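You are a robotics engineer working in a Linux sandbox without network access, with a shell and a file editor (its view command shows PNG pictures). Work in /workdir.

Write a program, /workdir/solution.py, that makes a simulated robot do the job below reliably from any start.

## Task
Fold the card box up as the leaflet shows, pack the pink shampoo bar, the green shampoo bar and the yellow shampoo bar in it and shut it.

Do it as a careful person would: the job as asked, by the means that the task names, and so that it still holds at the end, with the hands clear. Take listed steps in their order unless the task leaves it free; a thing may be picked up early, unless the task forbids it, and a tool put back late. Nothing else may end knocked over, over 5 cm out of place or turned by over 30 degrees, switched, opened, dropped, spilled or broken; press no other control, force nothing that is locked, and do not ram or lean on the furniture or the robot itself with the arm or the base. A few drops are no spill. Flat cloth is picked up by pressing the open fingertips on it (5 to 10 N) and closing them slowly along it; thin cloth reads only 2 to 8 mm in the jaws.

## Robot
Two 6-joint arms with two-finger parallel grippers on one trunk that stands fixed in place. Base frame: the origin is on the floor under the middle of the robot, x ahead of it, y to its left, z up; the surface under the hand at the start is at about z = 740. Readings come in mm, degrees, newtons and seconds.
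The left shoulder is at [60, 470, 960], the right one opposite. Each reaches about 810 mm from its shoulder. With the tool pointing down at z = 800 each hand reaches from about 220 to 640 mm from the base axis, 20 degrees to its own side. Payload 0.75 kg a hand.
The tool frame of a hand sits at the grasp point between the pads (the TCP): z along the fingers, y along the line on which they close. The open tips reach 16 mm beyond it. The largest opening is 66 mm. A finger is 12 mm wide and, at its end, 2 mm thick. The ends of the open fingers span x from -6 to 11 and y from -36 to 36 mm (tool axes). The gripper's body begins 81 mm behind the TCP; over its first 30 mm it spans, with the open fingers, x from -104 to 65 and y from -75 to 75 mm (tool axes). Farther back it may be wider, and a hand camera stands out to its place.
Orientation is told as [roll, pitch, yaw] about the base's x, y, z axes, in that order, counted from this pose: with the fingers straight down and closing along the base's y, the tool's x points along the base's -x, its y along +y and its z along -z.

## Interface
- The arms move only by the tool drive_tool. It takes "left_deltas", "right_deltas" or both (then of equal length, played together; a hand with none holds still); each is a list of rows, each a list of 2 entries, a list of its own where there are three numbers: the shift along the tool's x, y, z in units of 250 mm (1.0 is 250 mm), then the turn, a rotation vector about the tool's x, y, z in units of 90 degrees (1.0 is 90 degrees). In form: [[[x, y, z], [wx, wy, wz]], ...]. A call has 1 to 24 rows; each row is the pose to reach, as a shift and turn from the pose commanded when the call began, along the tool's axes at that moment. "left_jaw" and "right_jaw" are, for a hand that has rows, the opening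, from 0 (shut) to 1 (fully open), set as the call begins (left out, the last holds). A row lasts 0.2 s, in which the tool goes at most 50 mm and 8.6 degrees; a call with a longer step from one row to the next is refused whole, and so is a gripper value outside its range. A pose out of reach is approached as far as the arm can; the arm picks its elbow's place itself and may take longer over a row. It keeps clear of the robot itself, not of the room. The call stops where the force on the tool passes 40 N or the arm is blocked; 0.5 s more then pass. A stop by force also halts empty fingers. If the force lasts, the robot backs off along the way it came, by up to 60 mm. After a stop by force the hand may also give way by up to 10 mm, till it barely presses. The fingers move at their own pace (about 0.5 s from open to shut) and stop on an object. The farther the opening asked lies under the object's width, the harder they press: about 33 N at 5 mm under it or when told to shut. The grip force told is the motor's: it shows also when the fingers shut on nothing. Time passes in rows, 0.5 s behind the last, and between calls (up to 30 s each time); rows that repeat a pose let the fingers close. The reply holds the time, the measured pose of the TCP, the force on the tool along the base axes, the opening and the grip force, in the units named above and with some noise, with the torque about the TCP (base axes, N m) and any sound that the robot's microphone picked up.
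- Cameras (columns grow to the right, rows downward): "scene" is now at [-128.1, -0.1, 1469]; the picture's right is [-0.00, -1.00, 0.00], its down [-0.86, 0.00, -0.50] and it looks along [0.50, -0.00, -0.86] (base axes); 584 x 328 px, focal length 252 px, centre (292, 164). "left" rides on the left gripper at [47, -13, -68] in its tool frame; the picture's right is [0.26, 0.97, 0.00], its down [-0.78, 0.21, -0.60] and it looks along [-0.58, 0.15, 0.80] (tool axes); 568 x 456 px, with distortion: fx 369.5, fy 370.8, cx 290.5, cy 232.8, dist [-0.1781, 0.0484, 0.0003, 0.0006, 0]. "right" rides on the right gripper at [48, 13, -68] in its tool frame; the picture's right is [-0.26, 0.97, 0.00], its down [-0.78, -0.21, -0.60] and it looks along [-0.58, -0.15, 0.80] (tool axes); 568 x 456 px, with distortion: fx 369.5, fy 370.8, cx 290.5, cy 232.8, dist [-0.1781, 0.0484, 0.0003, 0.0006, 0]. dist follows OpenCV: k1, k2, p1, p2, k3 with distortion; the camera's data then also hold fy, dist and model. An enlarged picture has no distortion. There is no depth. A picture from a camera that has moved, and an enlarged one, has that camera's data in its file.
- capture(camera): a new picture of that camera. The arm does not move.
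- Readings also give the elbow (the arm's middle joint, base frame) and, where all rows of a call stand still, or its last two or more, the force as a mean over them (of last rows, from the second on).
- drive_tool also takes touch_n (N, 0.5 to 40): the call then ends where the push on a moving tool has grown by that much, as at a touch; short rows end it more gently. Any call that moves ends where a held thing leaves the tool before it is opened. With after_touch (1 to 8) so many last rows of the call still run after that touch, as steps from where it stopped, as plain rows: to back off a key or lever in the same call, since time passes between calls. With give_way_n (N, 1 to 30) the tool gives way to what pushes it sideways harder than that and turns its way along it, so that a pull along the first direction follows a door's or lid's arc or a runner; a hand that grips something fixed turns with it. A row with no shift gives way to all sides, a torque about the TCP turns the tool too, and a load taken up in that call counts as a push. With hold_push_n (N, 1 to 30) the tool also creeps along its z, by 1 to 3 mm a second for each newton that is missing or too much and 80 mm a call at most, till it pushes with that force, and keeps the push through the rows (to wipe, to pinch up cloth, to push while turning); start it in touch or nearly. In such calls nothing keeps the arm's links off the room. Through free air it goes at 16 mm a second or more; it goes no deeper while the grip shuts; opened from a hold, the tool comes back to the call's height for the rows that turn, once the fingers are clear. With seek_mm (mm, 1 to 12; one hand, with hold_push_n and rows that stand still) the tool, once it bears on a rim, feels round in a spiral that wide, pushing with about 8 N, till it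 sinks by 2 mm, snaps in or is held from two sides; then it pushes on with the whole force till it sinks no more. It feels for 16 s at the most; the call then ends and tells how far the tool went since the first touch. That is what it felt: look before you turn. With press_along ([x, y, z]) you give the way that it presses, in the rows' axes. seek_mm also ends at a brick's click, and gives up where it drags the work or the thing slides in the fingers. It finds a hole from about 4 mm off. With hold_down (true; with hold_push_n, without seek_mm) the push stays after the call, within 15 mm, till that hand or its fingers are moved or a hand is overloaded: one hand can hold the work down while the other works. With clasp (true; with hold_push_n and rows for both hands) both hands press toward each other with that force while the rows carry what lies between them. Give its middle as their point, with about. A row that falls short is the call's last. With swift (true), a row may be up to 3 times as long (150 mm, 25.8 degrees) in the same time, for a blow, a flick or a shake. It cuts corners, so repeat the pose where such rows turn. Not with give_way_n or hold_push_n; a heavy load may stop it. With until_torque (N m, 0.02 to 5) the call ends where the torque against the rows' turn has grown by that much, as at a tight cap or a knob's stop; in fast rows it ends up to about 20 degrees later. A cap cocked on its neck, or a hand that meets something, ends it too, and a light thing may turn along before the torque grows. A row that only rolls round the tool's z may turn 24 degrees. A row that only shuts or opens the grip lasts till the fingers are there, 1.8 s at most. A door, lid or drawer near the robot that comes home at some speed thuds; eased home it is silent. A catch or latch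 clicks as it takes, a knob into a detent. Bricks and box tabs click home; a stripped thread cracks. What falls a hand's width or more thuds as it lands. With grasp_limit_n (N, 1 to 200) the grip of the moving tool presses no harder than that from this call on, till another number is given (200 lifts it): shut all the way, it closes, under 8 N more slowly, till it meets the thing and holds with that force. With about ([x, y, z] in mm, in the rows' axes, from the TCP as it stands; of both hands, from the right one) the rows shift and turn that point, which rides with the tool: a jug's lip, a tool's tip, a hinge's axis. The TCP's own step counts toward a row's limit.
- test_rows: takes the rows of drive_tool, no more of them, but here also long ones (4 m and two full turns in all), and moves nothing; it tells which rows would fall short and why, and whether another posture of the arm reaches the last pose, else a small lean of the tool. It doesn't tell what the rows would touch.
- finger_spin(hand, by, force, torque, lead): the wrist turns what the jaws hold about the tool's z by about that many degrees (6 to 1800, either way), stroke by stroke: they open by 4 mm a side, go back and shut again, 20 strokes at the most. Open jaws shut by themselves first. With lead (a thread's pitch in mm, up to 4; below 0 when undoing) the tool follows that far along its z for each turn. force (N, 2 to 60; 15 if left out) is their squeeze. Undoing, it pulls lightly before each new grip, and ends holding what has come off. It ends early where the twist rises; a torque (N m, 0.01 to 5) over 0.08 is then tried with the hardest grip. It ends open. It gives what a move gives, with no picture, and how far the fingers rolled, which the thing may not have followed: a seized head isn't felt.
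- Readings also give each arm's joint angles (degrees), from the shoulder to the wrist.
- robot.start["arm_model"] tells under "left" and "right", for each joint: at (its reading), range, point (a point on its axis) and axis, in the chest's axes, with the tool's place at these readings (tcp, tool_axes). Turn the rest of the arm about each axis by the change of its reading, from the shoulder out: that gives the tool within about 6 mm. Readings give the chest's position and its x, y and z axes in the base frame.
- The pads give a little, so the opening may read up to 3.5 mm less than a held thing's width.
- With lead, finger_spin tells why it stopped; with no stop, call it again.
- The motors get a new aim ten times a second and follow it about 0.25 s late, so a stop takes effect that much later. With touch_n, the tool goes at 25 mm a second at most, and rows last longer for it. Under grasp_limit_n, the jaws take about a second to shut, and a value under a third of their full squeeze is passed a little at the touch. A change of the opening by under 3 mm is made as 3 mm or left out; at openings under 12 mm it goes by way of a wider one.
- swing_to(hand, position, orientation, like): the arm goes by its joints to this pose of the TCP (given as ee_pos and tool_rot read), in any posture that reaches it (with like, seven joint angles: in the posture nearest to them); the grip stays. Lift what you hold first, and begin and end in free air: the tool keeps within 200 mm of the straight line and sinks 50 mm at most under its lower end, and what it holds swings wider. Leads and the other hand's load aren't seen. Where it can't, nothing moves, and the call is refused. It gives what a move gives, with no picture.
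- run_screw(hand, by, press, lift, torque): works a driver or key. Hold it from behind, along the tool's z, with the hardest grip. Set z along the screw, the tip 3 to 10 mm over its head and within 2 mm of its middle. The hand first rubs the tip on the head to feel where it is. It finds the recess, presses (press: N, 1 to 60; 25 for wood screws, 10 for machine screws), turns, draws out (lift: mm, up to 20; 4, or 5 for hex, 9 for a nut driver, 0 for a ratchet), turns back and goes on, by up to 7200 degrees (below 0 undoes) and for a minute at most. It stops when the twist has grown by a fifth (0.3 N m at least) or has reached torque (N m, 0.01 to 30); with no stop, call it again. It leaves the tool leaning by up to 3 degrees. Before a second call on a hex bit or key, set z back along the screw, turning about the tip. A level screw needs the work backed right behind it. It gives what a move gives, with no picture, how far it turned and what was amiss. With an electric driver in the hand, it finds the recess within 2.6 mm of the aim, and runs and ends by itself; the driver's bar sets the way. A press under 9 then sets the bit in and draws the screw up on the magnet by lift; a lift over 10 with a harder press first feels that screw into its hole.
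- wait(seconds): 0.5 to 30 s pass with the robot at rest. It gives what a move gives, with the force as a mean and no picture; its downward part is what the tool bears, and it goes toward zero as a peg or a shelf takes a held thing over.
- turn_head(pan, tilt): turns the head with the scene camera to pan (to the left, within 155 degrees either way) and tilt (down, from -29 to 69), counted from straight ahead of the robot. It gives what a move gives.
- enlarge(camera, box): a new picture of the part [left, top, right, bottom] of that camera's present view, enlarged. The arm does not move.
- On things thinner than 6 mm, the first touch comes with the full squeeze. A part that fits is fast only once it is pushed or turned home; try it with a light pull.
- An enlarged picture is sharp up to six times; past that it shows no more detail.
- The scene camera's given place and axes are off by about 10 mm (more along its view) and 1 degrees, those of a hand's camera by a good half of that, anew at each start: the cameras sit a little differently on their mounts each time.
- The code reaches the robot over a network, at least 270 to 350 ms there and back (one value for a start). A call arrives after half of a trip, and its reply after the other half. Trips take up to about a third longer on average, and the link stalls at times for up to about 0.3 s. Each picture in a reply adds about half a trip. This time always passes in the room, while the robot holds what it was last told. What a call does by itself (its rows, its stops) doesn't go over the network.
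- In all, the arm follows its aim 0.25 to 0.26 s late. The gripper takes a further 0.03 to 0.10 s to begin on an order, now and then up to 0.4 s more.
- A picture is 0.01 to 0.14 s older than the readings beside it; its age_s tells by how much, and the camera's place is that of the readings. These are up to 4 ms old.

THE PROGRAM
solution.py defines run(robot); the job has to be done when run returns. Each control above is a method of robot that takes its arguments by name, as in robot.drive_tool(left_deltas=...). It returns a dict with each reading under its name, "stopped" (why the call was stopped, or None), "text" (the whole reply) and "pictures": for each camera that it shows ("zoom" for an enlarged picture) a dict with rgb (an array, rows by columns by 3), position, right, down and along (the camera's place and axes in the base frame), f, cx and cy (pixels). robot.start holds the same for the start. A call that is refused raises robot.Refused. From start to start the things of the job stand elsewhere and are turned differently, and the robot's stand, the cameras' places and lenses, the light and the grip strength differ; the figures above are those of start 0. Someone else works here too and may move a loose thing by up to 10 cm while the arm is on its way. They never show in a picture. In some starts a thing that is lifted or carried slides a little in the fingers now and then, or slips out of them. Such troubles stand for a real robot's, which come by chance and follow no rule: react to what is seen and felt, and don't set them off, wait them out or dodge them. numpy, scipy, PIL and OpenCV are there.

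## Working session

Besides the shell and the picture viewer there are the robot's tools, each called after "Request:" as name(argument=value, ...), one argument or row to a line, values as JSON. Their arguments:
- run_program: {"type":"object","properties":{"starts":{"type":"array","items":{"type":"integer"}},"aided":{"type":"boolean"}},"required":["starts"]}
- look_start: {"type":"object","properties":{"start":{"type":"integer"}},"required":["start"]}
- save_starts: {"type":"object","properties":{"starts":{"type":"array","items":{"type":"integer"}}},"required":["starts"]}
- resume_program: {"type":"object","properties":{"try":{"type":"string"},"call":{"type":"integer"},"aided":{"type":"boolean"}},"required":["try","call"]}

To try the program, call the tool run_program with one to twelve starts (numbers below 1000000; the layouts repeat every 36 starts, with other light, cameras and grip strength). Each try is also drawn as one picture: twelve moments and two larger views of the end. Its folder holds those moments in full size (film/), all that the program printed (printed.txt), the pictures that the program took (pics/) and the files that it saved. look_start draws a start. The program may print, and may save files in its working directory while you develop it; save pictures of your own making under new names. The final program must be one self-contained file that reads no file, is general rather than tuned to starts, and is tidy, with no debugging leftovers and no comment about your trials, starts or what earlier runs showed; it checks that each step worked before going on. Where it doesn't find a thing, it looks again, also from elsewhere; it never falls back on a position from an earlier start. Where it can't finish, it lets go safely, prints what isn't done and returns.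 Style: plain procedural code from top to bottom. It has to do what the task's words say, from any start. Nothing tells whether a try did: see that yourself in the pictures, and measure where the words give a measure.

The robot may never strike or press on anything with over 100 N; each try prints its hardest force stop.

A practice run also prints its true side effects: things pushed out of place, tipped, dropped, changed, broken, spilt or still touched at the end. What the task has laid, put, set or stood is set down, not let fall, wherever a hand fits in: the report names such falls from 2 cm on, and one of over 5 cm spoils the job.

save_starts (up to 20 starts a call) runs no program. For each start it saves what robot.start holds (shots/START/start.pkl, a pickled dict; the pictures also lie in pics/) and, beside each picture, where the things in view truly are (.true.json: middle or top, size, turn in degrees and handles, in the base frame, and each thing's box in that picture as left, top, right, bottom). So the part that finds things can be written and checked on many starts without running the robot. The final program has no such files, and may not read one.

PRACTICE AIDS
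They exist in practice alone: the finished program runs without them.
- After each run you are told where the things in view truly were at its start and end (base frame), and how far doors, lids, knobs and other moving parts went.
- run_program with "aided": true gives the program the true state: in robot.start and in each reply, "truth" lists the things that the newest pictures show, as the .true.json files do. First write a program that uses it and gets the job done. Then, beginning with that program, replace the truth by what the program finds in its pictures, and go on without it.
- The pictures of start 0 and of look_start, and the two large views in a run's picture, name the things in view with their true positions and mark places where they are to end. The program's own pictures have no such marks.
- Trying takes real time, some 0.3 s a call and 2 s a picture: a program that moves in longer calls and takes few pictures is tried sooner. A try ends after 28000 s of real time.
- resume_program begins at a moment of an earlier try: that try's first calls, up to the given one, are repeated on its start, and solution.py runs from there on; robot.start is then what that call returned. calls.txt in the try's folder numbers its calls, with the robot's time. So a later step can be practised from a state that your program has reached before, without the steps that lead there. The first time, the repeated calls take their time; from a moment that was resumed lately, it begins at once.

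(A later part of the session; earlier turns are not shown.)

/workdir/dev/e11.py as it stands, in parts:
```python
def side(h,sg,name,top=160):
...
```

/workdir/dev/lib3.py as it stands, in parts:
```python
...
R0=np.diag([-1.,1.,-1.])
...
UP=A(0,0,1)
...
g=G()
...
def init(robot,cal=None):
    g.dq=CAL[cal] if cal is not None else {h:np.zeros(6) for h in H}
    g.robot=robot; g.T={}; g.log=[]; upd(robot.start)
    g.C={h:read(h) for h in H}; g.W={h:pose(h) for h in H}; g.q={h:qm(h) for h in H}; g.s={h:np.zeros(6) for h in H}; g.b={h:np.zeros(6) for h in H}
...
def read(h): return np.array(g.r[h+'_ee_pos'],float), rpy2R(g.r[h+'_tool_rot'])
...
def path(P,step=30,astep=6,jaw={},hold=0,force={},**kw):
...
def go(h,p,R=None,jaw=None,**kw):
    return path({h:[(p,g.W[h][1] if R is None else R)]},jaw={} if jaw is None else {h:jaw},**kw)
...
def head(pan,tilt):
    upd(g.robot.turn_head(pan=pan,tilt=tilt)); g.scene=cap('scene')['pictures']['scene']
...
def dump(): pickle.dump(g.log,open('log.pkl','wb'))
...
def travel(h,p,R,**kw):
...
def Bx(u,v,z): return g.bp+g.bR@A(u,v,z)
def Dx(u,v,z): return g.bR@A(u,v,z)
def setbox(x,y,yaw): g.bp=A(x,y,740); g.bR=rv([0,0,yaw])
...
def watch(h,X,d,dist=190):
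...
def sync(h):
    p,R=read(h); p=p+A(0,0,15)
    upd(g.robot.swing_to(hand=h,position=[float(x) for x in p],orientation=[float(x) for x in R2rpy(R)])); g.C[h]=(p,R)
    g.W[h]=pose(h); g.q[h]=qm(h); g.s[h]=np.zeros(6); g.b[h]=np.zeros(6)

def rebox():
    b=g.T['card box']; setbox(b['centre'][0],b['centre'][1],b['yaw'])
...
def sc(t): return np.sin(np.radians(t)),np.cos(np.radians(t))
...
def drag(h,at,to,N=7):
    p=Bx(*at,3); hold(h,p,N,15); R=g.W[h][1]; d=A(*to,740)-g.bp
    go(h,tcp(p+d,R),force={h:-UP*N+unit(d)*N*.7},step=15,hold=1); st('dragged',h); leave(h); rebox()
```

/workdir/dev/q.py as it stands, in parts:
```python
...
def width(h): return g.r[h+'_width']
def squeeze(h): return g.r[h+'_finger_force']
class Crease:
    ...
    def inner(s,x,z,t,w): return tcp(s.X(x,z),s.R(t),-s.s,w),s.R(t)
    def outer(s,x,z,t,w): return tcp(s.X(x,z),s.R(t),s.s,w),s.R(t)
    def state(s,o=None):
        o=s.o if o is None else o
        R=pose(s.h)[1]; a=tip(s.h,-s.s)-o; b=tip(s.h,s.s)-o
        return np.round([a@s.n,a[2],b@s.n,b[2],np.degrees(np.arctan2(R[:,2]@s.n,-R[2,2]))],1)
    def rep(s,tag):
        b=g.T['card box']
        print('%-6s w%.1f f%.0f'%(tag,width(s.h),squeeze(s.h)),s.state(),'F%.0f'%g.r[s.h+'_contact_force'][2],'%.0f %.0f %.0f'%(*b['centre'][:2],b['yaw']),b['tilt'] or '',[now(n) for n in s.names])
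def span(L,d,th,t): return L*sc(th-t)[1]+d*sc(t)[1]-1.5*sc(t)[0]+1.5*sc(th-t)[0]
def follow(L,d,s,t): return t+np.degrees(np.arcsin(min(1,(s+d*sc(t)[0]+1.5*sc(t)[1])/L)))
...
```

Request:
run_program(
  starts=[8],
  aided=true,
)

```text
start 8: the program crashed; ended at 103 s after 47 calls; force stops 0; side effects: none; picture: runs/035_start8/film.png
truly, at the start (base frame, mm): card box middle [400.0, 9.0, 741.0], turned 172.0 degrees; shampoo bar middle [300.0, 353.0, 759.0], turned -102.0 degrees; card box inside top [400.0, 7.0, 743.0], turned 172.0 degrees; shampoo bar middle [386.0, 325.0, 759.0], turned -116.0 degrees; shampoo bar middle [471.0, 297.0, 759.0], turned -105.0 degrees; card box right side middle [282.0, 26.0, 741.0], turned to 0.0 degrees (shut 90.0, open 0.0); card box right back ear middle [269.0, -66.0, 741.0], turned to 0.0 degrees (shut 90.0, open 0.0); card box right front ear middle [297.0, 122.0, 741.0], turned to -0.0 degrees (shut 90.0, open 0.0); drying board middle [386.0, 325.0, 744.0], turned -108.0 degrees; card box back wall middle [387.0, -84.0, 741.0], turned to -0.0 degrees (shut 90.0, open 0.0); card box front wall middle [414.0, 102.0, 741.0], turned to -0.0 degrees (shut 90.0, open 0.0); card box right lid wing middle [265.0, -159.0, 741.0], turned to 0.0 degrees (shut 90.0, open 0.0); card box wall top middle [418.0, 128.0, 741.0], turned to -0.0 degrees (shut 90.0, open 0.0); card box inner wall middle [422.0, 153.0, 741.0], turned to 0.0 degrees (shut 90.0, open 0.0); card box lid middle [374.0, -172.0, 741.0], turned to 0.0 degrees (shut 90.0, open 0.0); card box left side middle [518.0, -8.0, 741.0], turned to 0.0 degrees (shut 90.0, open 0.0)
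truly, at the end (base frame, mm): card box middle [372.0, -236.0, 741.0], turned 167.0 degrees; shampoo bar middle [300.0, 353.0, 759.0], turned -102.0 degrees; card box inside top [372.0, -238.0, 743.0], turned 167.0 degrees; shampoo bar middle [386.0, 325.0, 759.0], turned -116.0 degrees; shampoo bar middle [471.0, 297.0, 759.0], turned -105.0 degrees; card box right side middle [256.0, -210.0, 742.0], turned to 0.4 degrees (shut 90.0, open 0.0); card box right front ear middle [277.0, -116.0, 742.0], turned to 0.2 degrees (shut 90.0, open 0.0); card box right back ear middle [236.0, -302.0, 742.0], turned to 0.3 degrees (shut 90.0, open 0.0); card box front wall middle [392.0, -144.0, 742.0], turned to 0.3 degrees (shut 90.0, open 0.0); card box back wall middle [352.0, -328.0, 742.0], turned to 0.0 degrees (shut 90.0, open 0.0); card box wall top middle [398.0, -119.0, 742.0], turned to 0.0 degrees (shut 90.0, open 0.0); card box inner wall middle [404.0, -94.0, 742.0], turned to 0.0 degrees (shut 90.0, open 0.0); card box right lid wing middle [225.0, -394.0, 742.0], turned to 0.1 degrees (shut 90.0, open 0.0); card box lid middle [332.0, -415.0, 742.0], turned to -0.1 degrees (shut 90.0, open 0.0); card box left side middle [483.0, -261.0, 757.0], turned to 41.6 degrees (shut 90.0, open 0.0); card box left front ear middle [504.0, -166.0, 757.0], turned to 0.2 degrees (shut 90.0, open 0.0)
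truly, parts that move: card box right side turns from 90 (shut) to 0 (open) degrees: 0 at the start, 0 to 0.4 on the way, 0.4 at the end; card box right back ear turns from 90 (shut) to 0 (open) degrees: 0 at the start, 0 to 0.3 on the way, 0.3 at the end; card box right front ear turns from 90 (shut) to 0 (open) degrees: -0 at the start, -0 to 0.2 on the way, 0.2 at the end; card box back wall turns from 90 (shut) to 0 (open) degrees: -0 at the start, -0 to 0.2 on the way, 0 at the end; card box front wall turns from 90 (shut) to 0 (open) degrees: -0 at the start, -0 to 0.3 on the way, 0.3 at the end; card box right lid wing turns from 90 (shut) to 0 (open) degrees: 0 at the start, 0 to 0.1 on the way, 0.1 at the end; card box wall top turns from 90 (shut) to 0 (open) degrees: -0 at the start, -0 to -0 on the way, 0 at the end; card box inner wall turns from 90 (shut) to 0 (open) degrees: 0 at the start, 0 to 0 on the way, 0 at the end
dragged w0.0 f26 [-17.1 292.    2.9] [-17.1 292.    2.9] F [4. 6. 3.] [390.0, -237.0, 741.0] 168.0 0 []
close  w59.2 f8 [-14.7   3.4  44.4   1.1  -2.2] F16 391 -238 168  [0.5, 0.2]
t15    w57.8 f7 [-15.6   3.9  40.2  19.   15.1] F16 391 -238 168  [23.9, 0.2]
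t28    w22.6 f0 [-9.3  3.9 10.8 14.2 27. ] F10 387 -239 167  [14.8, 0.2]
close  w46.4 f10 [-13.4   3.2  32.9   0.8  -3. ] F21 382 -237 167  [14.8, 0.2]
t15    w45.1 f10 [-13.8   3.7  29.8  15.3  14.9] F16 382 -237 167  [35.3, 0.2]
t28    w39.8 f10 [-9.9  4.3 25.3 22.9 27.9] F10 381 -237 167  [47.2, 0.2]
t42    w39.6 f8 [-11.5   4.   18.   30.5  41.9] F20 380 -237 167  [61.5, 0.2]
back   w39.4 f9 [-10.9   4.3  25.6  19.2  22.2] F21 379 -237 167  [41.4, 0.2]
open   w66.0 f0 [-16.3   5.5  45.   29.9  21.7] F1 376 -236 167  [29.4, 0.2]
anchor w66.0 f0 [-23.3   3.1  42.7   3.7   0.5] F23 376 -236 167  [29.4, 0.2]
close  w46.0 f10 [-23.2   3.1  22.8   2.8  -0.4] F29 376 -236 167  [29.4, 0.2]
t14 49 w43.9 f10 [-23.5   3.4  19.3  13.2  12.9] F21 376 -236 167  [46.5, 0.2]
t28 70 w35.2 f9 [-17.6   4.3  13.6  20.6  27.4] F12 374 -236 167  [59.6, 0.2]
t42 92 w34.5 f10 [-18.2   4.4   7.5  27.4  41.7] F24 374 -236 167  [74.6, 0.2]
w28    w34.0 f16 [-18.5   4.4   6.6  27.4  42.6] F30 374 -236 167  [75.9, 0.2]
w22    w34.0 f16 [-18.5   4.5   6.5  27.6  42.7] F30 374 -236 167  [76.1, 0.2]
w20    w34.0 f16 [-18.5   4.5   6.4  27.6  42.8] F32 374 -236 167  [76.3, 0.2]
open   w65.1 f0 [-21.1   4.2  27.6  47.4  41.6] F6 372 -236 167  [41.6, 0.2]
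free   w66.0 f0 [-14.   70.8  52.   71.    0.2] F0 372 -236 167  [41.6, 0.2]
Traceback (most recent call last):
  File "solution.py", line 274, in run
    peel(c,45,16)
    ~~~~^^^^^^^^^
  File "solution.py", line 232, in peel
    t0=np.degrees(np.arcsin((a[3]-b[1])/66))-(a[4]+7+b[4]-2)/2; z=c.z=b[1]; assert z<8; c.t0=t0
                                                                                   ^^^
AssertionError
```

```bash
cd /workdir
python3 - <<'E'
s=open('/workdir/dev/q.py').read()
s=s[:s.index('def span(')]
s+='''def edge(L,th): return L*sc(th)[1]+1.5*sc(th)[0]
def depth(L,d,th,t): return L*sc(th-t)[0]-d*sc(t)[0]-1.5*sc(t)[1]
def span(L,d,th,t): return edge(L,th-t)+d*sc(t)[1]-1.5*sc(t)[0]-.105*max(0,depth(L,d,th,t))
def follow(L,d,s,t): return t+np.degrees(np.arcsin(min(1,(s+d*sc(t)[0]+1.5*sc(t)[1])/L)))
def angle(L,d,w,t):
    return min(np.arange(t+3,t+84,.5),key=lambda th:abs(span(L,d,th,t)-w))
def feel(c,L):
    h=c.h; F1={h:-UP*10}
    travel(h,*c.outer(L+5,75,-7,66),jaw={h:66},grasp_limit_n=200); go(h,*c.outer(L+5,6,-7,66),hold=1)
    go(h,*c.outer(L+5,0,-7,66),force=F1,hold=2); a=c.state()
    go(h,*c.inner(L-61,3,2,66),force=F1,hold=2,astep=3); b=c.state()
    c.t0=np.degrees(np.arcsin((a[3]-b[1])/66))-(a[4]+7+b[4]-2)/2-.15; c.z=b[1]; print('feel',a,b,c.t0); assert c.z<8
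def fold(c,L,wend=4,N=18,top=42,dmax=32,lat=4,most=6,th=0,stop=None):
    h=c.h; feel(c,L); z=c.z; t0=c.t0
    def F(N,lat=0): return {h:-UP*N-c.n*lat}
    for k in range(most):
        d=min(dmax,61-edge(L,th))
        if k: path({h:[c.inner(-d+3,z+5,8,66),c.inner(-d,z+3,t0+1,66)]},astep=5,jaw={h:66},hold=1)
        go(h,*c.inner(-d,z,t0,66),force=F(15),hold=1,astep=4)
        go(h,*c.inner(-d,z,t0,span(L,d,th,t0)),jaw=0,hold=6,force=F(16,lat*.5),grasp_limit_n=10); c.rep('close%d'%k)
        w0=width(h); a=c.state(); de=w0-span(L,0,th,t0); c.o=c.o+c.n*(a[0]+de); d=de
        s=max(1,depth(L,d,th,t0)); t=top if th>5 else 27
        def at(t): return c.inner(-d,z,t,span(L,d,follow(L,d,s,t),t))
        w1=span(L,d,follow(L,d,s,t),t)
        path({h:[at(x) for x in np.linspace(t0,t,16)[1:]]},jaw={h:w1-6},force=F(N,lat),hold=1); c.rep('top')
        w=width(h); held=squeeze(h)>3 and w>w1-5
        got=min(follow(L,d,s,t)+10,angle(L,d,w,t)) if held else th
        print('   d %.1f th %.0f exp %.0f w1 %.1f got %.0f held %d'%(d,th,follow(L,d,s,t),w1,got,held))
        if held and got-t>42 and not stop:
            while w>wend+1:
                w=max(wend,w-6); go(h,*c.inner(-d,z,t,w+1),jaw=max(0,w-2),force=F(N+2,lat+2),grasp_limit_n=22,hold=1); c.rep('w%d'%w)
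                if width(h)>w+7: break
            else: return let(c,d,t)
        th=max(th,.6*got-8,8)
        if held:
            tb=min(np.arange(0,t),key=lambda x:abs(follow(L,d,s,x)-th-3))
            path({h:[at(x) for x in np.linspace(t,tb,6)[1:]]},force=F(15,lat*.5)); t=tb
        w=min(66,width(h)+5)
        path({h:[(*c.inner(-d,z,t,w),-UP*8),c.inner(-d,z+5,t,w)]},jaw={h:w},step=4); c.rep('let')
        if stop and th>=stop: break
    path({h:[c.inner(-d,30,t,66),c.inner(-d+8,70,0,66)]},jaw={h:66}); c.rep('free')
def let(c,d,t):
    h=c.h; w=width(h)
    for dw in (8,12,16):
        w+=dw; go(h,*c.inner(-d,c.z,t,w),jaw=w,force={h:-UP*12})
    go(h,*c.inner(-d,c.z,t-10,66),jaw=66,force={h:-UP*8}); c.rep('open')
    path({h:[c.inner(-d,30,10,66),c.inner(-d+8,70,0,66)]}); c.rep('free')
'''
open('/workdir/dev/q.py','w').write(s)
E
cat > dev/e14.py <<'E'
def run(robot):
    init(robot,8); setbox(400.3,9.2,171.6)
    try:
        sync('left'); sync('right')
        travel('left',[330,400,1000],R0)
        head(-15,55)
        drag('right',(0,20),(385,-200))
        watch('left',Bx(0,0,10),Dx(0,-1,.5),450)
        h='right'
        rebox(); fold(Crease(h,(-96.5,0),(-1,0),['left side','left front ear']),45,wend=8)
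        rebox(); fold(Crease(h,(-92.3,195),(-1,0),['left lid wing']),35.7)
        rebox(); fold(Crease(h,(0,249.6),(0,1),['lid flap']),36.7)
    finally: dump()
E
cat dev/lib3.py dev/q.py dev/e14.py > solution.py
```

```text
(no output)
```

Request:
run_program(
  starts=[8],
  aided=true,
)

```text
start 8: the program ran to its end; ended at 245 s after 112 calls; force stops 1, the hardest at 43 N; side effects: none; picture: runs/036_start8/film.png
truly, at the start (base frame, mm): card box middle [400.0, 9.0, 741.0], turned 172.0 degrees; shampoo bar middle [300.0, 353.0, 759.0], turned -102.0 degrees; card box inside top [400.0, 7.0, 743.0], turned 172.0 degrees; shampoo bar middle [386.0, 325.0, 759.0], turned -116.0 degrees; shampoo bar middle [471.0, 297.0, 759.0], turned -105.0 degrees; card box right side middle [282.0, 26.0, 741.0], turned to 0.0 degrees (shut 90.0, open 0.0); card box right back ear middle [269.0, -66.0, 741.0], turned to 0.0 degrees (shut 90.0, open 0.0); card box right front ear middle [297.0, 122.0, 741.0], turned to -0.0 degrees (shut 90.0, open 0.0); drying board middle [386.0, 325.0, 744.0], turned -108.0 degrees; card box back wall middle [387.0, -84.0, 741.0], turned to -0.0 degrees (shut 90.0, open 0.0); card box front wall middle [414.0, 102.0, 741.0], turned to -0.0 degrees (shut 90.0, open 0.0); card box right lid wing middle [265.0, -159.0, 741.0], turned to 0.0 degrees (shut 90.0, open 0.0); card box wall top middle [418.0, 128.0, 741.0], turned to -0.0 degrees (shut 90.0, open 0.0); card box inner wall middle [422.0, 153.0, 741.0], turned to 0.0 degrees (shut 90.0, open 0.0); card box lid middle [374.0, -172.0, 741.0], turned to 0.0 degrees (shut 90.0, open 0.0); card box left side middle [518.0, -8.0, 741.0], turned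 to 0.0 degrees (shut 90.0, open 0.0)
truly, at the end (base frame, mm): card box middle [337.0, -103.0, 742.0], turned 169.0 degrees; shampoo bar middle [300.0, 353.0, 759.0], turned -102.0 degrees; card box inside top [336.0, -104.0, 743.0], turned 169.0 degrees; shampoo bar middle [386.0, 325.0, 759.0], turned -116.0 degrees; shampoo bar middle [471.0, 297.0, 759.0], turned -105.0 degrees; card box lid flap middle [288.0, -357.0, 757.0], turned to 57.8 degrees (shut 90.0, open 0.0); card box lid middle [302.0, -283.0, 742.0], turned to 0.0 degrees (shut 90.0, open 0.0); card box left lid wing middle [403.0, -305.0, 754.0], turned to 45.9 degrees (shut 90.0, open 0.0); card box inner wall middle [364.0, 40.0, 742.0], turned to -0.0 degrees (shut 90.0, open 0.0); card box back wall middle [319.0, -195.0, 742.0], turned to -0.0 degrees (shut 90.0, open 0.0); card box left front ear middle [460.0, -28.0, 762.0], turned to 0.2 degrees (shut 90.0, open 0.0); card box wall top middle [359.0, 15.0, 742.0], turned to -0.0 degrees (shut 90.0, open 0.0); card box left back ear middle [424.0, -215.0, 762.0], turned to 0.2 degrees (shut 90.0, open 0.0); card box front wall middle [354.0, -10.0, 742.0], turned to 0.1 degrees (shut 90.0, open 0.0); drying board middle [386.0, 325.0, 744.0], turned -108.0 degrees; card box right front ear middle [238.0, 15.0, 742.0], turned to 0.1 degrees (shut 90.0, open 0.0)
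truly, parts that move: card box right side turns from 90 (shut) to 0 (open) degrees: 0 at the start, 0 to 0.4 on the way, 0.4 at the end; card box right back ear turns from 90 (shut) to 0 (open) degrees: 0 at the start, 0 to 0.3 on the way, 0.3 at the end; card box right front ear turns from 90 (shut) to 0 (open) degrees: -0 at the start, -0 to 0.3 on the way, 0.1 at the end; card box back wall turns from 90 (shut) to 0 (open) degrees: -0 at the start, -0.2 to 0.3 on the way, -0 at the end; card box front wall turns from 90 (shut) to 0 (open) degrees: -0 at the start, -0 to 0.3 on the way, 0.1 at the end; card box right lid wing turns from 90 (shut) to 0 (open) degrees: 0 at the start, 0 to 0.1 on the way, 0.1 at the end; card box wall top turns from 90 (shut) to 0 (open) degrees: -0 at the start, -0 to -0 on the way, -0 at the end; card box inner wall turns from 90 (shut) to 0 (open) degrees: 0 at the start, 0 to 0 on the way, -0 at the end
1.1  42.9] F32 316 -177 172  [84.1]
STOP stopped in row 2 (right hand): the force on the tool passed its limit at 43 N (the readings are from after the stop); the commanded pose is now the measured one
w29    w27.3 f0 [-13.3  11.6   6.3  30.6  44.1] F-1 312 -172 169  [47.1]
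w23    w21.1 f0 [-22.1   3.3  -6.3  17.3  41.6] F24 312 -172 169  [46.1]
w17    w12.6 f0 [-21.8   3.3 -12.5  11.7  41.9] F22 312 -173 169  [46.1]
w11    w6.6 f0 [-21.8   3.4 -16.9   7.8  41.5] F21 312 -173 169  [46.1]
w5     w6.1 f0 [-22.1   3.2 -17.6   7.4  42.5] F20 312 -172 169  [46.1]
w4     w5.5 f0 [-22.9   3.4 -18.8   7.1  42.6] F22 312 -172 169  [46.0]
open   w65.8 f0 [-25.3   3.1  30.5  37.9  31.9] F-2 310 -170 168  [46.0]
free   w66.0 f0 [-14.4  75.2  51.6  76.2   0.9] F0 310 -170 169  [46.0]
feel [-23.6   7.6  41.7  -0.5  -7.1] [-24.    2.   41.9   4.3   2. ] -2.270814004635289
close0 w60.6 f8 [-22.5   1.8  38.   -0.6  -2.2] F22 311 -171 168  [0.4]
top    w54.4 f10 [-23.3   2.9  25.   27.9  27.4] F23 311 -171 168  [50.3]
   d 23.8 th 0 exp 48 w1 55.2 got 51 held 1
let    w53.2 f0 [-24.8  10.5  27.1  22.2  12.8] F-6 312 -167 169  [20.1]
close1 w56.4 f9 [-25.    1.7  31.3  -0.5  -2.2] F24 312 -169 168  [20.2]
top    w26.4 f0 [-24.2   4.   -4.5  21.5  41.6] F16 313 -169 168  [114.7]
   d 23.9 th 23 exp 103 w1 34.5 got 23 held 0
let    w31.8 f0 [-28.1  10.7  -4.2  31.6  41.3] F-5 318 -145 169  [58.2]
close2 w42.4 f2 [-22.1   1.6  20.3  -0.3  -2.6] F17 319 -149 169  [52.3]
top    w27.3 f0 [-9.4  4.2 11.  22.3 41.5] F17 319 -150 169  [79.8]
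   d 9.9 th 23 exp 79 w1 35.1 got 23 held 0
let    w32.2 f0 [-13.   10.2  11.2  31.5  41.4] F-4 320 -146 169  [59.1]
close3 w39.4 f4 [-23.1   1.4  16.2  -0.4  -2.6] F22 321 -145 169  [57.7]
top    w28.3 f0 [-6.6  3.9 14.6 22.7 41.6] F20 321 -146 169  [92.3]
   d 6.9 th 23 exp 75 w1 34.2 got 23 held 0
let    w33.3 f0 [-11.2  10.   13.9  31.9  41.2] F-5 324 -134 169  [58.1]
close4 w40.9 f2 [-22.7   1.7  18.1  -0.2  -2.6] F14 326 -132 169  [57.7]
top    w28.3 f0 [-6.1  4.2 14.9 23.1 42. ] F18 326 -135 169  [95.8]
   d 8.4 th 23 exp 77 w1 34.7 got 23 held 0
let    w33.3 f0 [-12.3  10.9  12.8  32.7  41.1] F-5 330 -121 169  [57.9]
close5 w39.9 f3 [-24.4   1.6  15.4  -0.3  -2.7] F15 331 -120 169  [57.7]
top    w27.3 f0 [-6.8  4.2 13.5 22.3 41.7] F18 331 -121 169  [101.7]
   d 7.4 th 23 exp 76 w1 34.4 got 23 held 0
let    w32.2 f0 [-10.8  11.3  13.4  32.6  41.4] F-6 336 -105 169  [58.4]
free   w66.0 f0 [-1.5 72.6 64.5 72.5 -0.1] F-3 337 -103 169  [57.8]
```

```bash
cd /workdir; head -30 runs/036_start8/printed.txt
```

```text
dragged w0.0 f26 [-14.7 230.7   3.2] [-14.7 230.7   3.2] F [4. 7. 4.] [393.0, -183.0, 741.0] 169.0 0 []
feel [-14.7   9.2  50.    1.2  -7. ] [-15.9   3.8  50.    5.7   1.6] -2.2076906677241577
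close0 w59.2 f10 [-14.4   3.8  44.8   1.2  -2.5] F15 394 -185 169  [0.3, 0.2]
top    w53.9 f8 [-13.6   4.3  34.5  28.6  26.9] F15 393 -184 169  [38.8, 0.2]
   d 14.1 th 0 exp 38 w1 56.2 got 47 held 1
let    w59.2 f0 [-11.3  10.2  45.9  25.6  15.1] F-4 391 -184 169  [16.5, 0.2]
close1 w59.1 f10 [-19.2   3.7  39.8   1.4  -2.3] F13 391 -184 169  [16.4, 0.2]
top    w44.5 f8 [-16.6   4.4  16.3  34.4  42.4] F24 391 -184 169  [77.2, 0.2]
   d 18.5 th 20 exp 84 w1 45.7 got 86 held 1
w38    w40.5 f13 [-13.    7.1  16.7  34.6  42.8] F27 391 -184 169  [76.4, 0.2]
w32    w34.0 f13 [-8.3 11.  16.4 34.4 43.5] F29 390 -184 169  [76.5, 0.2]
w26    w30.8 f16 [-6.5 13.2 15.6 34.6 44. ] F32 390 -183 169  [77.5, 0.2]
w20    w28.1 f17 [-4.9 14.9 15.2 34.5 44.3] F35 390 -183 169  [77.5, 0.2]
let    w28.3 f3 [-14.6  11.9  12.5  19.9  16.5] F-2 371 -181 169  [46.4, 0.2]
close2 w40.6 f3 [-26.2   3.6  14.3   1.3  -3.3] F19 373 -181 169  [43.1, 0.2]
top    w20.6 f0 [-12.6   4.1   2.9  17.8  41.5] F25 373 -181 169  [106.8, 0.2]
   d 11.1 th 43 exp 104 w1 26.7 got 43 held 0
let    w25.9 f1 [-14.5   7.9   4.8  25.3  41.9] F-6 366 -182 169 1 [91.1, 0.2]
close3 w39.8 f3 [-28.    3.4  11.7   1.   -3.5] F20 362 -181 169  [53.9, 0.2]
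top    w20.8 f0 [-11.7   4.1   3.8  17.9  41.7] F25 363 -181 169  [113.5, 0.2]
   d 10.3 th 43 exp 102 w1 27.1 got 43 held 0
let    w26.2 f1 [-13.8   8.    5.7  25.4  41.7] F-5 349 -180 170  [89.8, 0.2]
close4 w37.9 f2 [-25.9   3.2  11.9   0.9  -3.5] F15 347 -179 170  [59.7, 0.2]
top    w21.4 f0 [-9.7  3.9  6.2 18.3 42. ] F28 347 -179 170  [112.7, 0.2]
   d 8.4 th 43 exp 99 w1 27.9 got 43 held 0
let    w26.6 f1 [-11.1   9.4   8.8  27.1  41.7] F-6 334 -178 170 1 [88.8, 0.2]
close5 w35.4 f2 [-24.9   3.3  10.4   1.2  -3.4] F16 333 -177 171  [61.8, 0.2]
top    w22.3 f0 [-7.   3.9  9.6 18.8 41.9] F24 333 -177 171  [114.1, 0.2]
   d 5.9 th 43 exp 95 w1 28.5 got 43 held 0
let    w27.6 f2 [-8.9  7.4 11.6 25.8 41.7] F0 317 -176 171  [87.8, 0.2]
```

```bash
cd /workdir; sed -n 31,48p runs/036_start8/printed.txt
```

```text
free   w65.5 f0 [ 2.1 70.9 67.6 71.   0.1] F2 314 -176 172  [63.7, 0.2]
feel [-25.1   8.   38.7   0.1  -7. ] [-26.9   2.7  38.8   4.6   1.6] -2.2076906677241577
close0 w54.8 f8 [-22.2   2.7  32.6   0.2  -2.6] F22 315 -176 172  [0.3]
top    w43.6 f0 [-20.5   2.6  18.5  22.1  26.6] F15 315 -176 172  [10.7]
   d 19.0 th 0 exp 45 w1 50.6 got 0 held 0
let    w48.6 f0 [-22.6   6.4  20.9  28.2  26.7] F-3 314 -177 172  [10.7]
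close1 w59.2 f9 [-23.6   2.8  35.6   0.4  -2.3] F19 316 -177 172  [10.8]
top    w41.5 f8 [-23.8   3.8   7.1  31.5  41.9] F22 316 -177 172  [85.0]
   d 24.2 th 8 exp 82 w1 44.6 got 89 held 1
w35    w37.6 f12 [-19.9   5.4   7.6  31.1  42.9] F32 316 -177 172  [84.1]
STOP stopped in row 2 (right hand): the force on the tool passed its limit at 43 N (the readings are from after the stop); the commanded pose is now the measured one
w29    w27.3 f0 [-13.3  11.6   6.3  30.6  44.1] F-1 312 -172 169  [47.1]
w23    w21.1 f0 [-22.1   3.3  -6.3  17.3  41.6] F24 312 -172 169  [46.1]
w17    w12.6 f0 [-21.8   3.3 -12.5  11.7  41.9] F22 312 -173 169  [46.1]
w11    w6.6 f0 [-21.8   3.4 -16.9   7.8  41.5] F21 312 -173 169  [46.1]
w5     w6.1 f0 [-22.1   3.2 -17.6   7.4  42.5] F20 312 -172 169  [46.1]
w4     w5.5 f0 [-22.9   3.4 -18.8   7.1  42.6] F22 312 -172 169  [46.0]
open   w65.8 f0 [-25.3   3.1  30.5  37.9  31.9] F-2 310 -170 168  [46.0]
```

```bash
cd /workdir && python3 - <<'E'
s=open('/workdir/dev/q.py').read()
s=s[:s.index('def fold(')]
s+='''def fold(c,L,wend=4,N=17,top=42,dmax=31,lat=3,th=0,rounds=None):
    h=c.h; feel(c,L); z=c.z; t0=c.t0
    def F(N,lat=0): return {h:-UP*N-c.n*lat}
    for k in range(rounds or 6):
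        d=min(dmax,61-edge(L,th))
        if k: path({h:[c.inner(-dl,z+4,5,66),c.inner(-d,z+4,t0+1,66)]},astep=5,hold=1)
        go(h,*c.inner(-d,z,t0,66),force=F(15),hold=1,astep=4)
        w=span(L,d,th,t0)
        path({h:[c.inner(-d,z,t0,x) for x in np.linspace(66,w,5)[1:]]},jaw={h:0},hold=4,force=F(16,lat*.5),grasp_limit_n=10); c.rep('close%d'%k)
        w0=width(h); a=c.state(); d=w0-span(L,0,th,t0); c.o=c.o+c.n*(a[0]+d)
        s=max(1,depth(L,d,th,t0)); t=top if th>5 else 27
        def wid(t): return span(L,d,min(t+62,follow(L,d,s,t)),t)
        ex=follow(L,d,s,t); w1=wid(t)
        path({h:[c.inner(-d,z,x,wid(x)) for x in np.linspace(t0,t,15)[1:]]},jaw={h:w1-7},force=F(N,lat),hold=1); c.rep('top')
        w=width(h); gave=w<w1-5
        print('   d %.1f th %.0f exp %.0f w1 %.1f gave %d'%(d,th,ex,w1,gave))
        if k>=2 and ex-t>55 and not rounds:
            while w>wend+1:
                w=max(wend,w-6); go(h,*c.inner(-d,z,t,w+1),jaw=max(0,w-2),force=F(N,lat+2),grasp_limit_n=22,hold=1); c.rep('w%d'%w)
                if width(h)>w+4: break
            if width(h)<22: break
        th=max(th,10) if gave and th<12 else .6*(ex-6)-8
        release(c,d,t); dl=d; t=5
    release(c,d,t)
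    path({h:[c.inner(-d,30,5,66),c.inner(-d+8,70,0,66)]}); c.rep('free')
def release(c,d,t):
    h=c.h; w0=width(h); n=int(np.ceil((65.5-w0)/13))
    for i in range(1,n+1):
        w=w0+(66-w0)*i/n; go(h,*c.inner(-d,c.z,t+(5-t)*(i/n)**2,w),jaw=w,force={h:-UP*12},astep=6)
    c.rep('open')
'''
open('/workdir/dev/q.py','w').write(s)
E
cat dev/lib3.py dev/q.py dev/e14.py > solution.py
```

```text
(no output)
```

Request:
run_program(
  starts=[8],
  aided=true,
)

```text
start 8: the program ran to its end; ended at 295 s after 146 calls; force stops 1, the hardest at 40 N; side effects: none; picture: runs/037_start8/film.png
truly, at the start (base frame, mm): card box middle [400.0, 9.0, 741.0], turned 172.0 degrees; shampoo bar middle [300.0, 353.0, 759.0], turned -102.0 degrees; card box inside top [400.0, 7.0, 743.0], turned 172.0 degrees; shampoo bar middle [386.0, 325.0, 759.0], turned -116.0 degrees; shampoo bar middle [471.0, 297.0, 759.0], turned -105.0 degrees; card box right side middle [282.0, 26.0, 741.0], turned to 0.0 degrees (shut 90.0, open 0.0); card box right back ear middle [269.0, -66.0, 741.0], turned to 0.0 degrees (shut 90.0, open 0.0); card box right front ear middle [297.0, 122.0, 741.0], turned to -0.0 degrees (shut 90.0, open 0.0); drying board middle [386.0, 325.0, 744.0], turned -108.0 degrees; card box back wall middle [387.0, -84.0, 741.0], turned to -0.0 degrees (shut 90.0, open 0.0); card box front wall middle [414.0, 102.0, 741.0], turned to -0.0 degrees (shut 90.0, open 0.0); card box right lid wing middle [265.0, -159.0, 741.0], turned to 0.0 degrees (shut 90.0, open 0.0); card box wall top middle [418.0, 128.0, 741.0], turned to -0.0 degrees (shut 90.0, open 0.0); card box inner wall middle [422.0, 153.0, 741.0], turned to 0.0 degrees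 (shut 90.0, open 0.0); card box lid middle [374.0, -172.0, 741.0], turned to 0.0 degrees (shut 90.0, open 0.0); card box left side middle [518.0, -8.0, 741.0], turned to 0.0 degrees (shut 90.0, open 0.0)
truly, at the end (base frame, mm): card box middle [316.0, -173.0, 742.0], turned 164.0 degrees; shampoo bar middle [300.0, 353.0, 759.0], turned -102.0 degrees; card box inside top [315.0, -175.0, 743.0], turned 164.0 degrees; shampoo bar middle [386.0, 325.0, 759.0], turned -116.0 degrees; shampoo bar middle [471.0, 297.0, 759.0], turned -105.0 degrees; card box lid flap middle [241.0, -430.0, 742.0], turned to 0.4 degrees (shut 90.0, open 0.0); card box lid middle [265.0, -349.0, 742.0], turned to 0.0 degrees (shut 90.0, open 0.0); card box left lid wing middle [368.0, -382.0, 743.0], turned to 6.7 degrees (shut 90.0, open 0.0); card box back wall middle [289.0, -264.0, 742.0], turned to -0.0 degrees (shut 90.0, open 0.0); card box left back ear middle [392.0, -293.0, 761.0], turned to 0.3 degrees (shut 90.0, open 0.0); drying board middle [386.0, 325.0, 744.0], turned -108.0 degrees; card box inner wall middle [356.0, -33.0, 742.0], turned to -0.0 degrees (shut 90.0, open 0.0); card box wall top middle [349.0, -58.0, 742.0], turned to -0.0 degrees (shut 90.0, open 0.0); card box left front ear middle [445.0, -110.0, 762.0], turned to 0.2 degrees (shut 90.0, open 0.0); card box front wall middle [342.0, -83.0, 742.0], turned to 0.1 degrees (shut 90.0, open 0.0); box leaflet middle [729.0, 24.0, 873.0], turned -105.0 degrees
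truly, parts that move: card box right side turns from 90 (shut) to 0 (open) degrees: 0 at the start, 0 to 0.4 on the way, 0.3 at the end; card box right back ear turns from 90 (shut) to 0 (open) degrees: 0 at the start, 0 to 0.4 on the way, 0.3 at the end; card box right front ear turns from 90 (shut) to 0 (open) degrees: -0 at the start, -0 to 0.5 on the way, 0.4 at the end; card box back wall turns from 90 (shut) to 0 (open) degrees: -0 at the start, -0.1 to 0.1 on the way, -0 at the end; card box front wall turns from 90 (shut) to 0 (open) degrees: -0 at the start, -0 to 0.6 on the way, 0.1 at the end; card box right lid wing turns from 90 (shut) to 0 (open) degrees: 0 at the start, 0 to 0.3 on the way, 0.3 at the end; card box wall top turns from 90 (shut) to 0 (open) degrees: -0 at the start, -0 to -0 on the way, -0 at the end; card box inner wall turns from 90 (shut) to 0 (open) degrees: 0 at the start, 0 to 0 on the way, -0 at the end
  d 12.5 th 10 exp 69 w1 40.1 gave 1
open   w65.8 f0 [-14.    3.1  51.6   8.9   5. ] F3 324 -182 166  [7.2]
close4 w46.6 f9 [-20.6   2.7  26.    0.6  -2.6] F7 325 -183 167  [7.2]
top    w31.0 f0 [-13.3   3.2  10.   23.7  41.4] F15 321 -184 165  [6.8]
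   d 12.0 th 10 exp 68 w1 39.8 gave 1
open   w66.0 f1 [-13.8   2.8  52.    8.4   4.9] F8 321 -183 165  [6.8]
close5 w45.4 f7 [-19.3   2.7  26.    0.8  -2.4] F5 321 -185 165  [7.8]
top    w31.6 f0 [-11.5   3.1  12.2  24.   41.5] F17 314 -187 164  [6.7]
   d 10.8 th 10 exp 67 w1 39.3 gave 1
open   w66.0 f0 [-11.6   2.9  54.2   8.8   5.1] F6 314 -184 164  [6.7]
open   w66.0 f0 [-11.6   2.9  54.2   8.8   5.1] F6 314 -184 164  [6.7]
free   w66.0 f0 [ 2.1 77.6 68.  79.8  1.8] F-5 314 -184 164  [6.7]
feel [-22.9   7.5  42.6  -0.8  -7.2] [-25.    3.9  41.    5.7   1.6] -3.9336104122584676
close0 w58.9 f8 [-18.5   3.3  40.3  -0.9  -4.1] F18 314 -184 164  [0.4]
top    w47.9 f0 [-27.1   4.2  16.2  24.6  25.3] F2 315 -182 164  [0.4]
   d 22.2 th 0 exp 49 w1 53.3 gave 1
open   w65.8 f0 [-24.5   5.7  41.1  10.8   4.5] F-5 315 -181 164  [0.4]
close1 w57.8 f8 [-18.4   3.5  39.3  -0.7  -4.1] F21 315 -181 164  [0.4]
top    w36.8 f0 [-28.3   4.3  -0.2  28.   40.2] F6 315 -181 164  [0.4]
   d 22.5 th 10 exp 85 w1 42.6 gave 1
open   w65.7 f0 [-24.7   5.7  40.8  10.4   4.1] F-6 315 -180 164  [0.4]
close2 w57.8 f9 [-18.8   3.6  38.9  -0.8  -4.3] F28 315 -180 164  [0.4]
top    w36.8 f0 [-28.6   4.5  -0.4  28.2  40.1] F6 315 -180 164  [0.4]
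   d 22.5 th 10 exp 85 w1 42.6 gave 1
open   w65.7 f0 [-23.9   4.5  41.6   9.7   4.5] F-5 315 -179 164  [0.4]
close3 w58.6 f9 [-19.2   3.3  39.2  -1.   -4.2] F19 315 -179 164  [0.4]
top    w35.5 f0 [-28.9   4.2  -1.8  27.2  40.3] F8 315 -179 164  [0.4]
   d 23.3 th 10 exp 86 w1 42.7 gave 1
open   w66.0 f0 [-25.6   5.6  40.2  10.6   4.3] F-5 315 -177 164  [0.4]
close4 w59.8 f9 [-20.    3.7  39.7  -0.7  -4.2] F20 315 -177 164  [0.4]
top    w35.9 f0 [-29.6   4.3  -2.1  27.4  40. ] F7 315 -177 164  [0.4]
   d 24.5 th 10 exp 88 w1 42.7 gave 1
open   w65.8 f0 [-26.9   5.7  38.7  10.5   4.2] F-5 315 -176 164  [0.4]
close5 w58.3 f9 [-19.    3.8  39.1  -0.6  -4.3] F21 315 -176 164  [0.4]
top    w34.4 f0 [-29.3   4.6  -3.   26.7  40. ] F4 316 -174 164  [0.4]
   d 23.0 th 10 exp 86 w1 42.7 gave 1
open   w66.0 f0 [-25.8   5.3  40.   10.5   4.5] F-5 316 -173 164  [0.4]
open   w66.0 f0 [-25.8   5.3  40.   10.5   4.5] F-5 316 -173 164  [0.4]
free   w66.0 f0 [-18.4  75.4  47.6  74.1  -1.1] F-5 316 -173 164  [0.4]
```

```bash
cd /workdir; head -36 runs/037_start8/printed.txt
```

```text
dragged w0.0 f26 [-14.5 231.5   3.3] [-14.5 231.5   3.3] F [4. 7. 4.] [393.0, -184.0, 741.0] 169.0 0 []
feel [-15.5   9.   49.3   1.2  -6.8] [-16.9   3.6  49.1   5.5   1.6] -2.1339423346082795
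close0 w60.1 f9 [-14.1   3.5  45.9   1.2  -2.3] F15 394 -185 169  [0.5, 0.2]
top    w53.5 f6 [-14.    4.5  33.7  28.7  26.9] F13 393 -185 169  [38.6, 0.2]
   d 15.0 th 0 exp 39 w1 57.0 gave 0
open   w65.7 f0 [-16.6   3.5  48.9   9.    4.8] F19 389 -185 169  [15.0, 0.2]
close1 w52.6 f10 [-12.6   3.8  39.9   1.6  -2.4] F14 392 -185 169  [15.3, 0.2]
top    w41.2 f8 [-5.5  5.  25.1 32.5 42. ] F19 390 -184 168  [65.0, 0.2]
   d 9.5 th 12 exp 64 w1 47.2 gave 1
open   w65.7 f0 [-8.1  3.9 57.3  9.7  5. ] F15 386 -184 169  [30.3, 0.2]
STOP stopped in row 2 (right hand): the force on the tool passed its limit at 40 N (the readings are from after the stop); the commanded pose is now the measured one
close2 w47.2 f8 [-14.5   3.5  32.7   1.6  -2.3] F14 388 -185 169  [31.8, 0.2]
top    w36.4 f0 [-0.3  4.3 26.6 28.8 42.4] F12 382 -184 168  [73.3, 0.2]
   d 4.1 th 12 exp 59 w1 44.5 gave 1
open   w65.8 f0 [-4.6  4.  60.9  9.9  5.2] F8 377 -184 169  [37.6, 0.2]
close3 w42.1 f4 [-13.3   3.5  28.7   1.7  -2.5] F9 380 -184 169  [43.3, 0.2]
top    w34.0 f0 [-0.1  4.2 25.1 27.  42.1] F18 380 -184 169  [94.4, 0.2]
   d -1.0 th 12 exp 54 w1 41.5 gave 1
open   w65.7 f0 [-1.2  3.7 64.2  9.8  5.3] F8 378 -184 169  [46.5, 0.2]
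close4 w44.1 f3 [-15.4   3.4  28.6   1.4  -2.6] F11 379 -184 169  [62.9, 0.2]
top    w35.5 f0 [-1.9  4.1 24.5 27.9 42. ] F16 379 -184 169  [110.1, 0.2]
   d 1.0 th 12 exp 56 w1 42.7 gave 1
open   w66.0 f0 [-1.8  3.7 64.   9.5  5.1] F8 368 -184 169  [50.3, 0.2]
close5 w41.9 f3 [-16.1   3.4  25.8   1.4  -2.7] F9 369 -184 169  [73.3, 0.2]
top    w32.9 f0 [ 0.2  4.1 24.5 26.2 42.2] F16 369 -184 169  [119.7, 0.2]
   d -1.2 th 12 exp 54 w1 41.4 gave 1
open   w66.0 f1 [-1.5  3.6 64.2  9.5  5.2] F9 342 -182 171  [63.2, 0.2]
open   w66.0 f1 [-1.5  3.6 64.2  9.5  5.2] F9 342 -182 171  [63.2, 0.2]
free   w65.8 f0 [12.5 79.4 78.3 81.1  1.5] F-5 342 -182 171  [63.2, 0.2]
feel [-23.8   8.6  41.5   0.8  -6.8] [-24.5   3.2  41.2   5.9   2.3] -2.483942334608279
close0 w51.8 f6 [-20.7   3.3  31.1   1.   -2.5] F6 342 -182 171  [0.7]
top    w41.9 f0 [-17.9   3.1  19.7  21.7  26.4] F2 340 -182 170  [4.5]
   d 16.0 th 0 exp 43 w1 48.3 gave 1
open   w65.8 f0 [-15.7   3.1  49.8   9.1   5.2] F8 338 -182 171  [4.5]
close1 w49.5 f6 [-19.1   3.1  30.4   1.3  -2.2] F1 337 -183 171  [5.8]
top    w33.3 f0 [-15.9   3.    9.3  24.9  40.9] F15 332 -183 169  [6.4]
```

```bash
cd /workdir
cat > dev/e15.py <<'E'
def run(robot):
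    init(robot,8); setbox(400.3,9.2,171.6)
    try:
        sync('left'); sync('right')
        travel('left',[330,400,1000],R0)
        head(-15,55)
        drag('right',(0,20),(385,-200))
        watch('left',Bx(0,0,10),Dx(0,-1,.5),450)
        h='right'
        for o,n in (((-96.5,0),(-1,0)),((0,249.6),(0,1))):
            rebox(); c=Crease(h,o,n); d=20
            travel(h,*c.inner(-d,75,3,66),jaw={h:66}); go(h,*c.inner(-d,8,3,66),hold=1); c.rep('hover')
            go(h,*c.inner(-d,8,3,66),hold=5,hold_push_n=12); c.rep('hp12'); print(g.r['text'][:900] if o[0] else '')
            go(h,*c.inner(-d,8,3,66),hold=5,hold_push_n=16); c.rep('hp16')
            for t in (15,28,42,20,3):
                go(h,*c.inner(-d,8,t,66),astep=2.5,hold=1,hold_push_n=16); c.rep('t%d'%t)
            for t in (1,-1,-2,-3,-4,-5,-4,-3,-2,-1,0):
                go(h,*c.inner(-d,8,t,66),hold=2,hold_push_n=16); c.rep('t%d'%t); print('      T',g.r[h+'_wrist_torque'])
            go(h,*c.inner(-d,70,0,66)); c.rep('up'); sync(h)
    finally: dump()
E
cat dev/lib3.py dev/q.py dev/e15.py > solution.py
```

```text
(no output)
```

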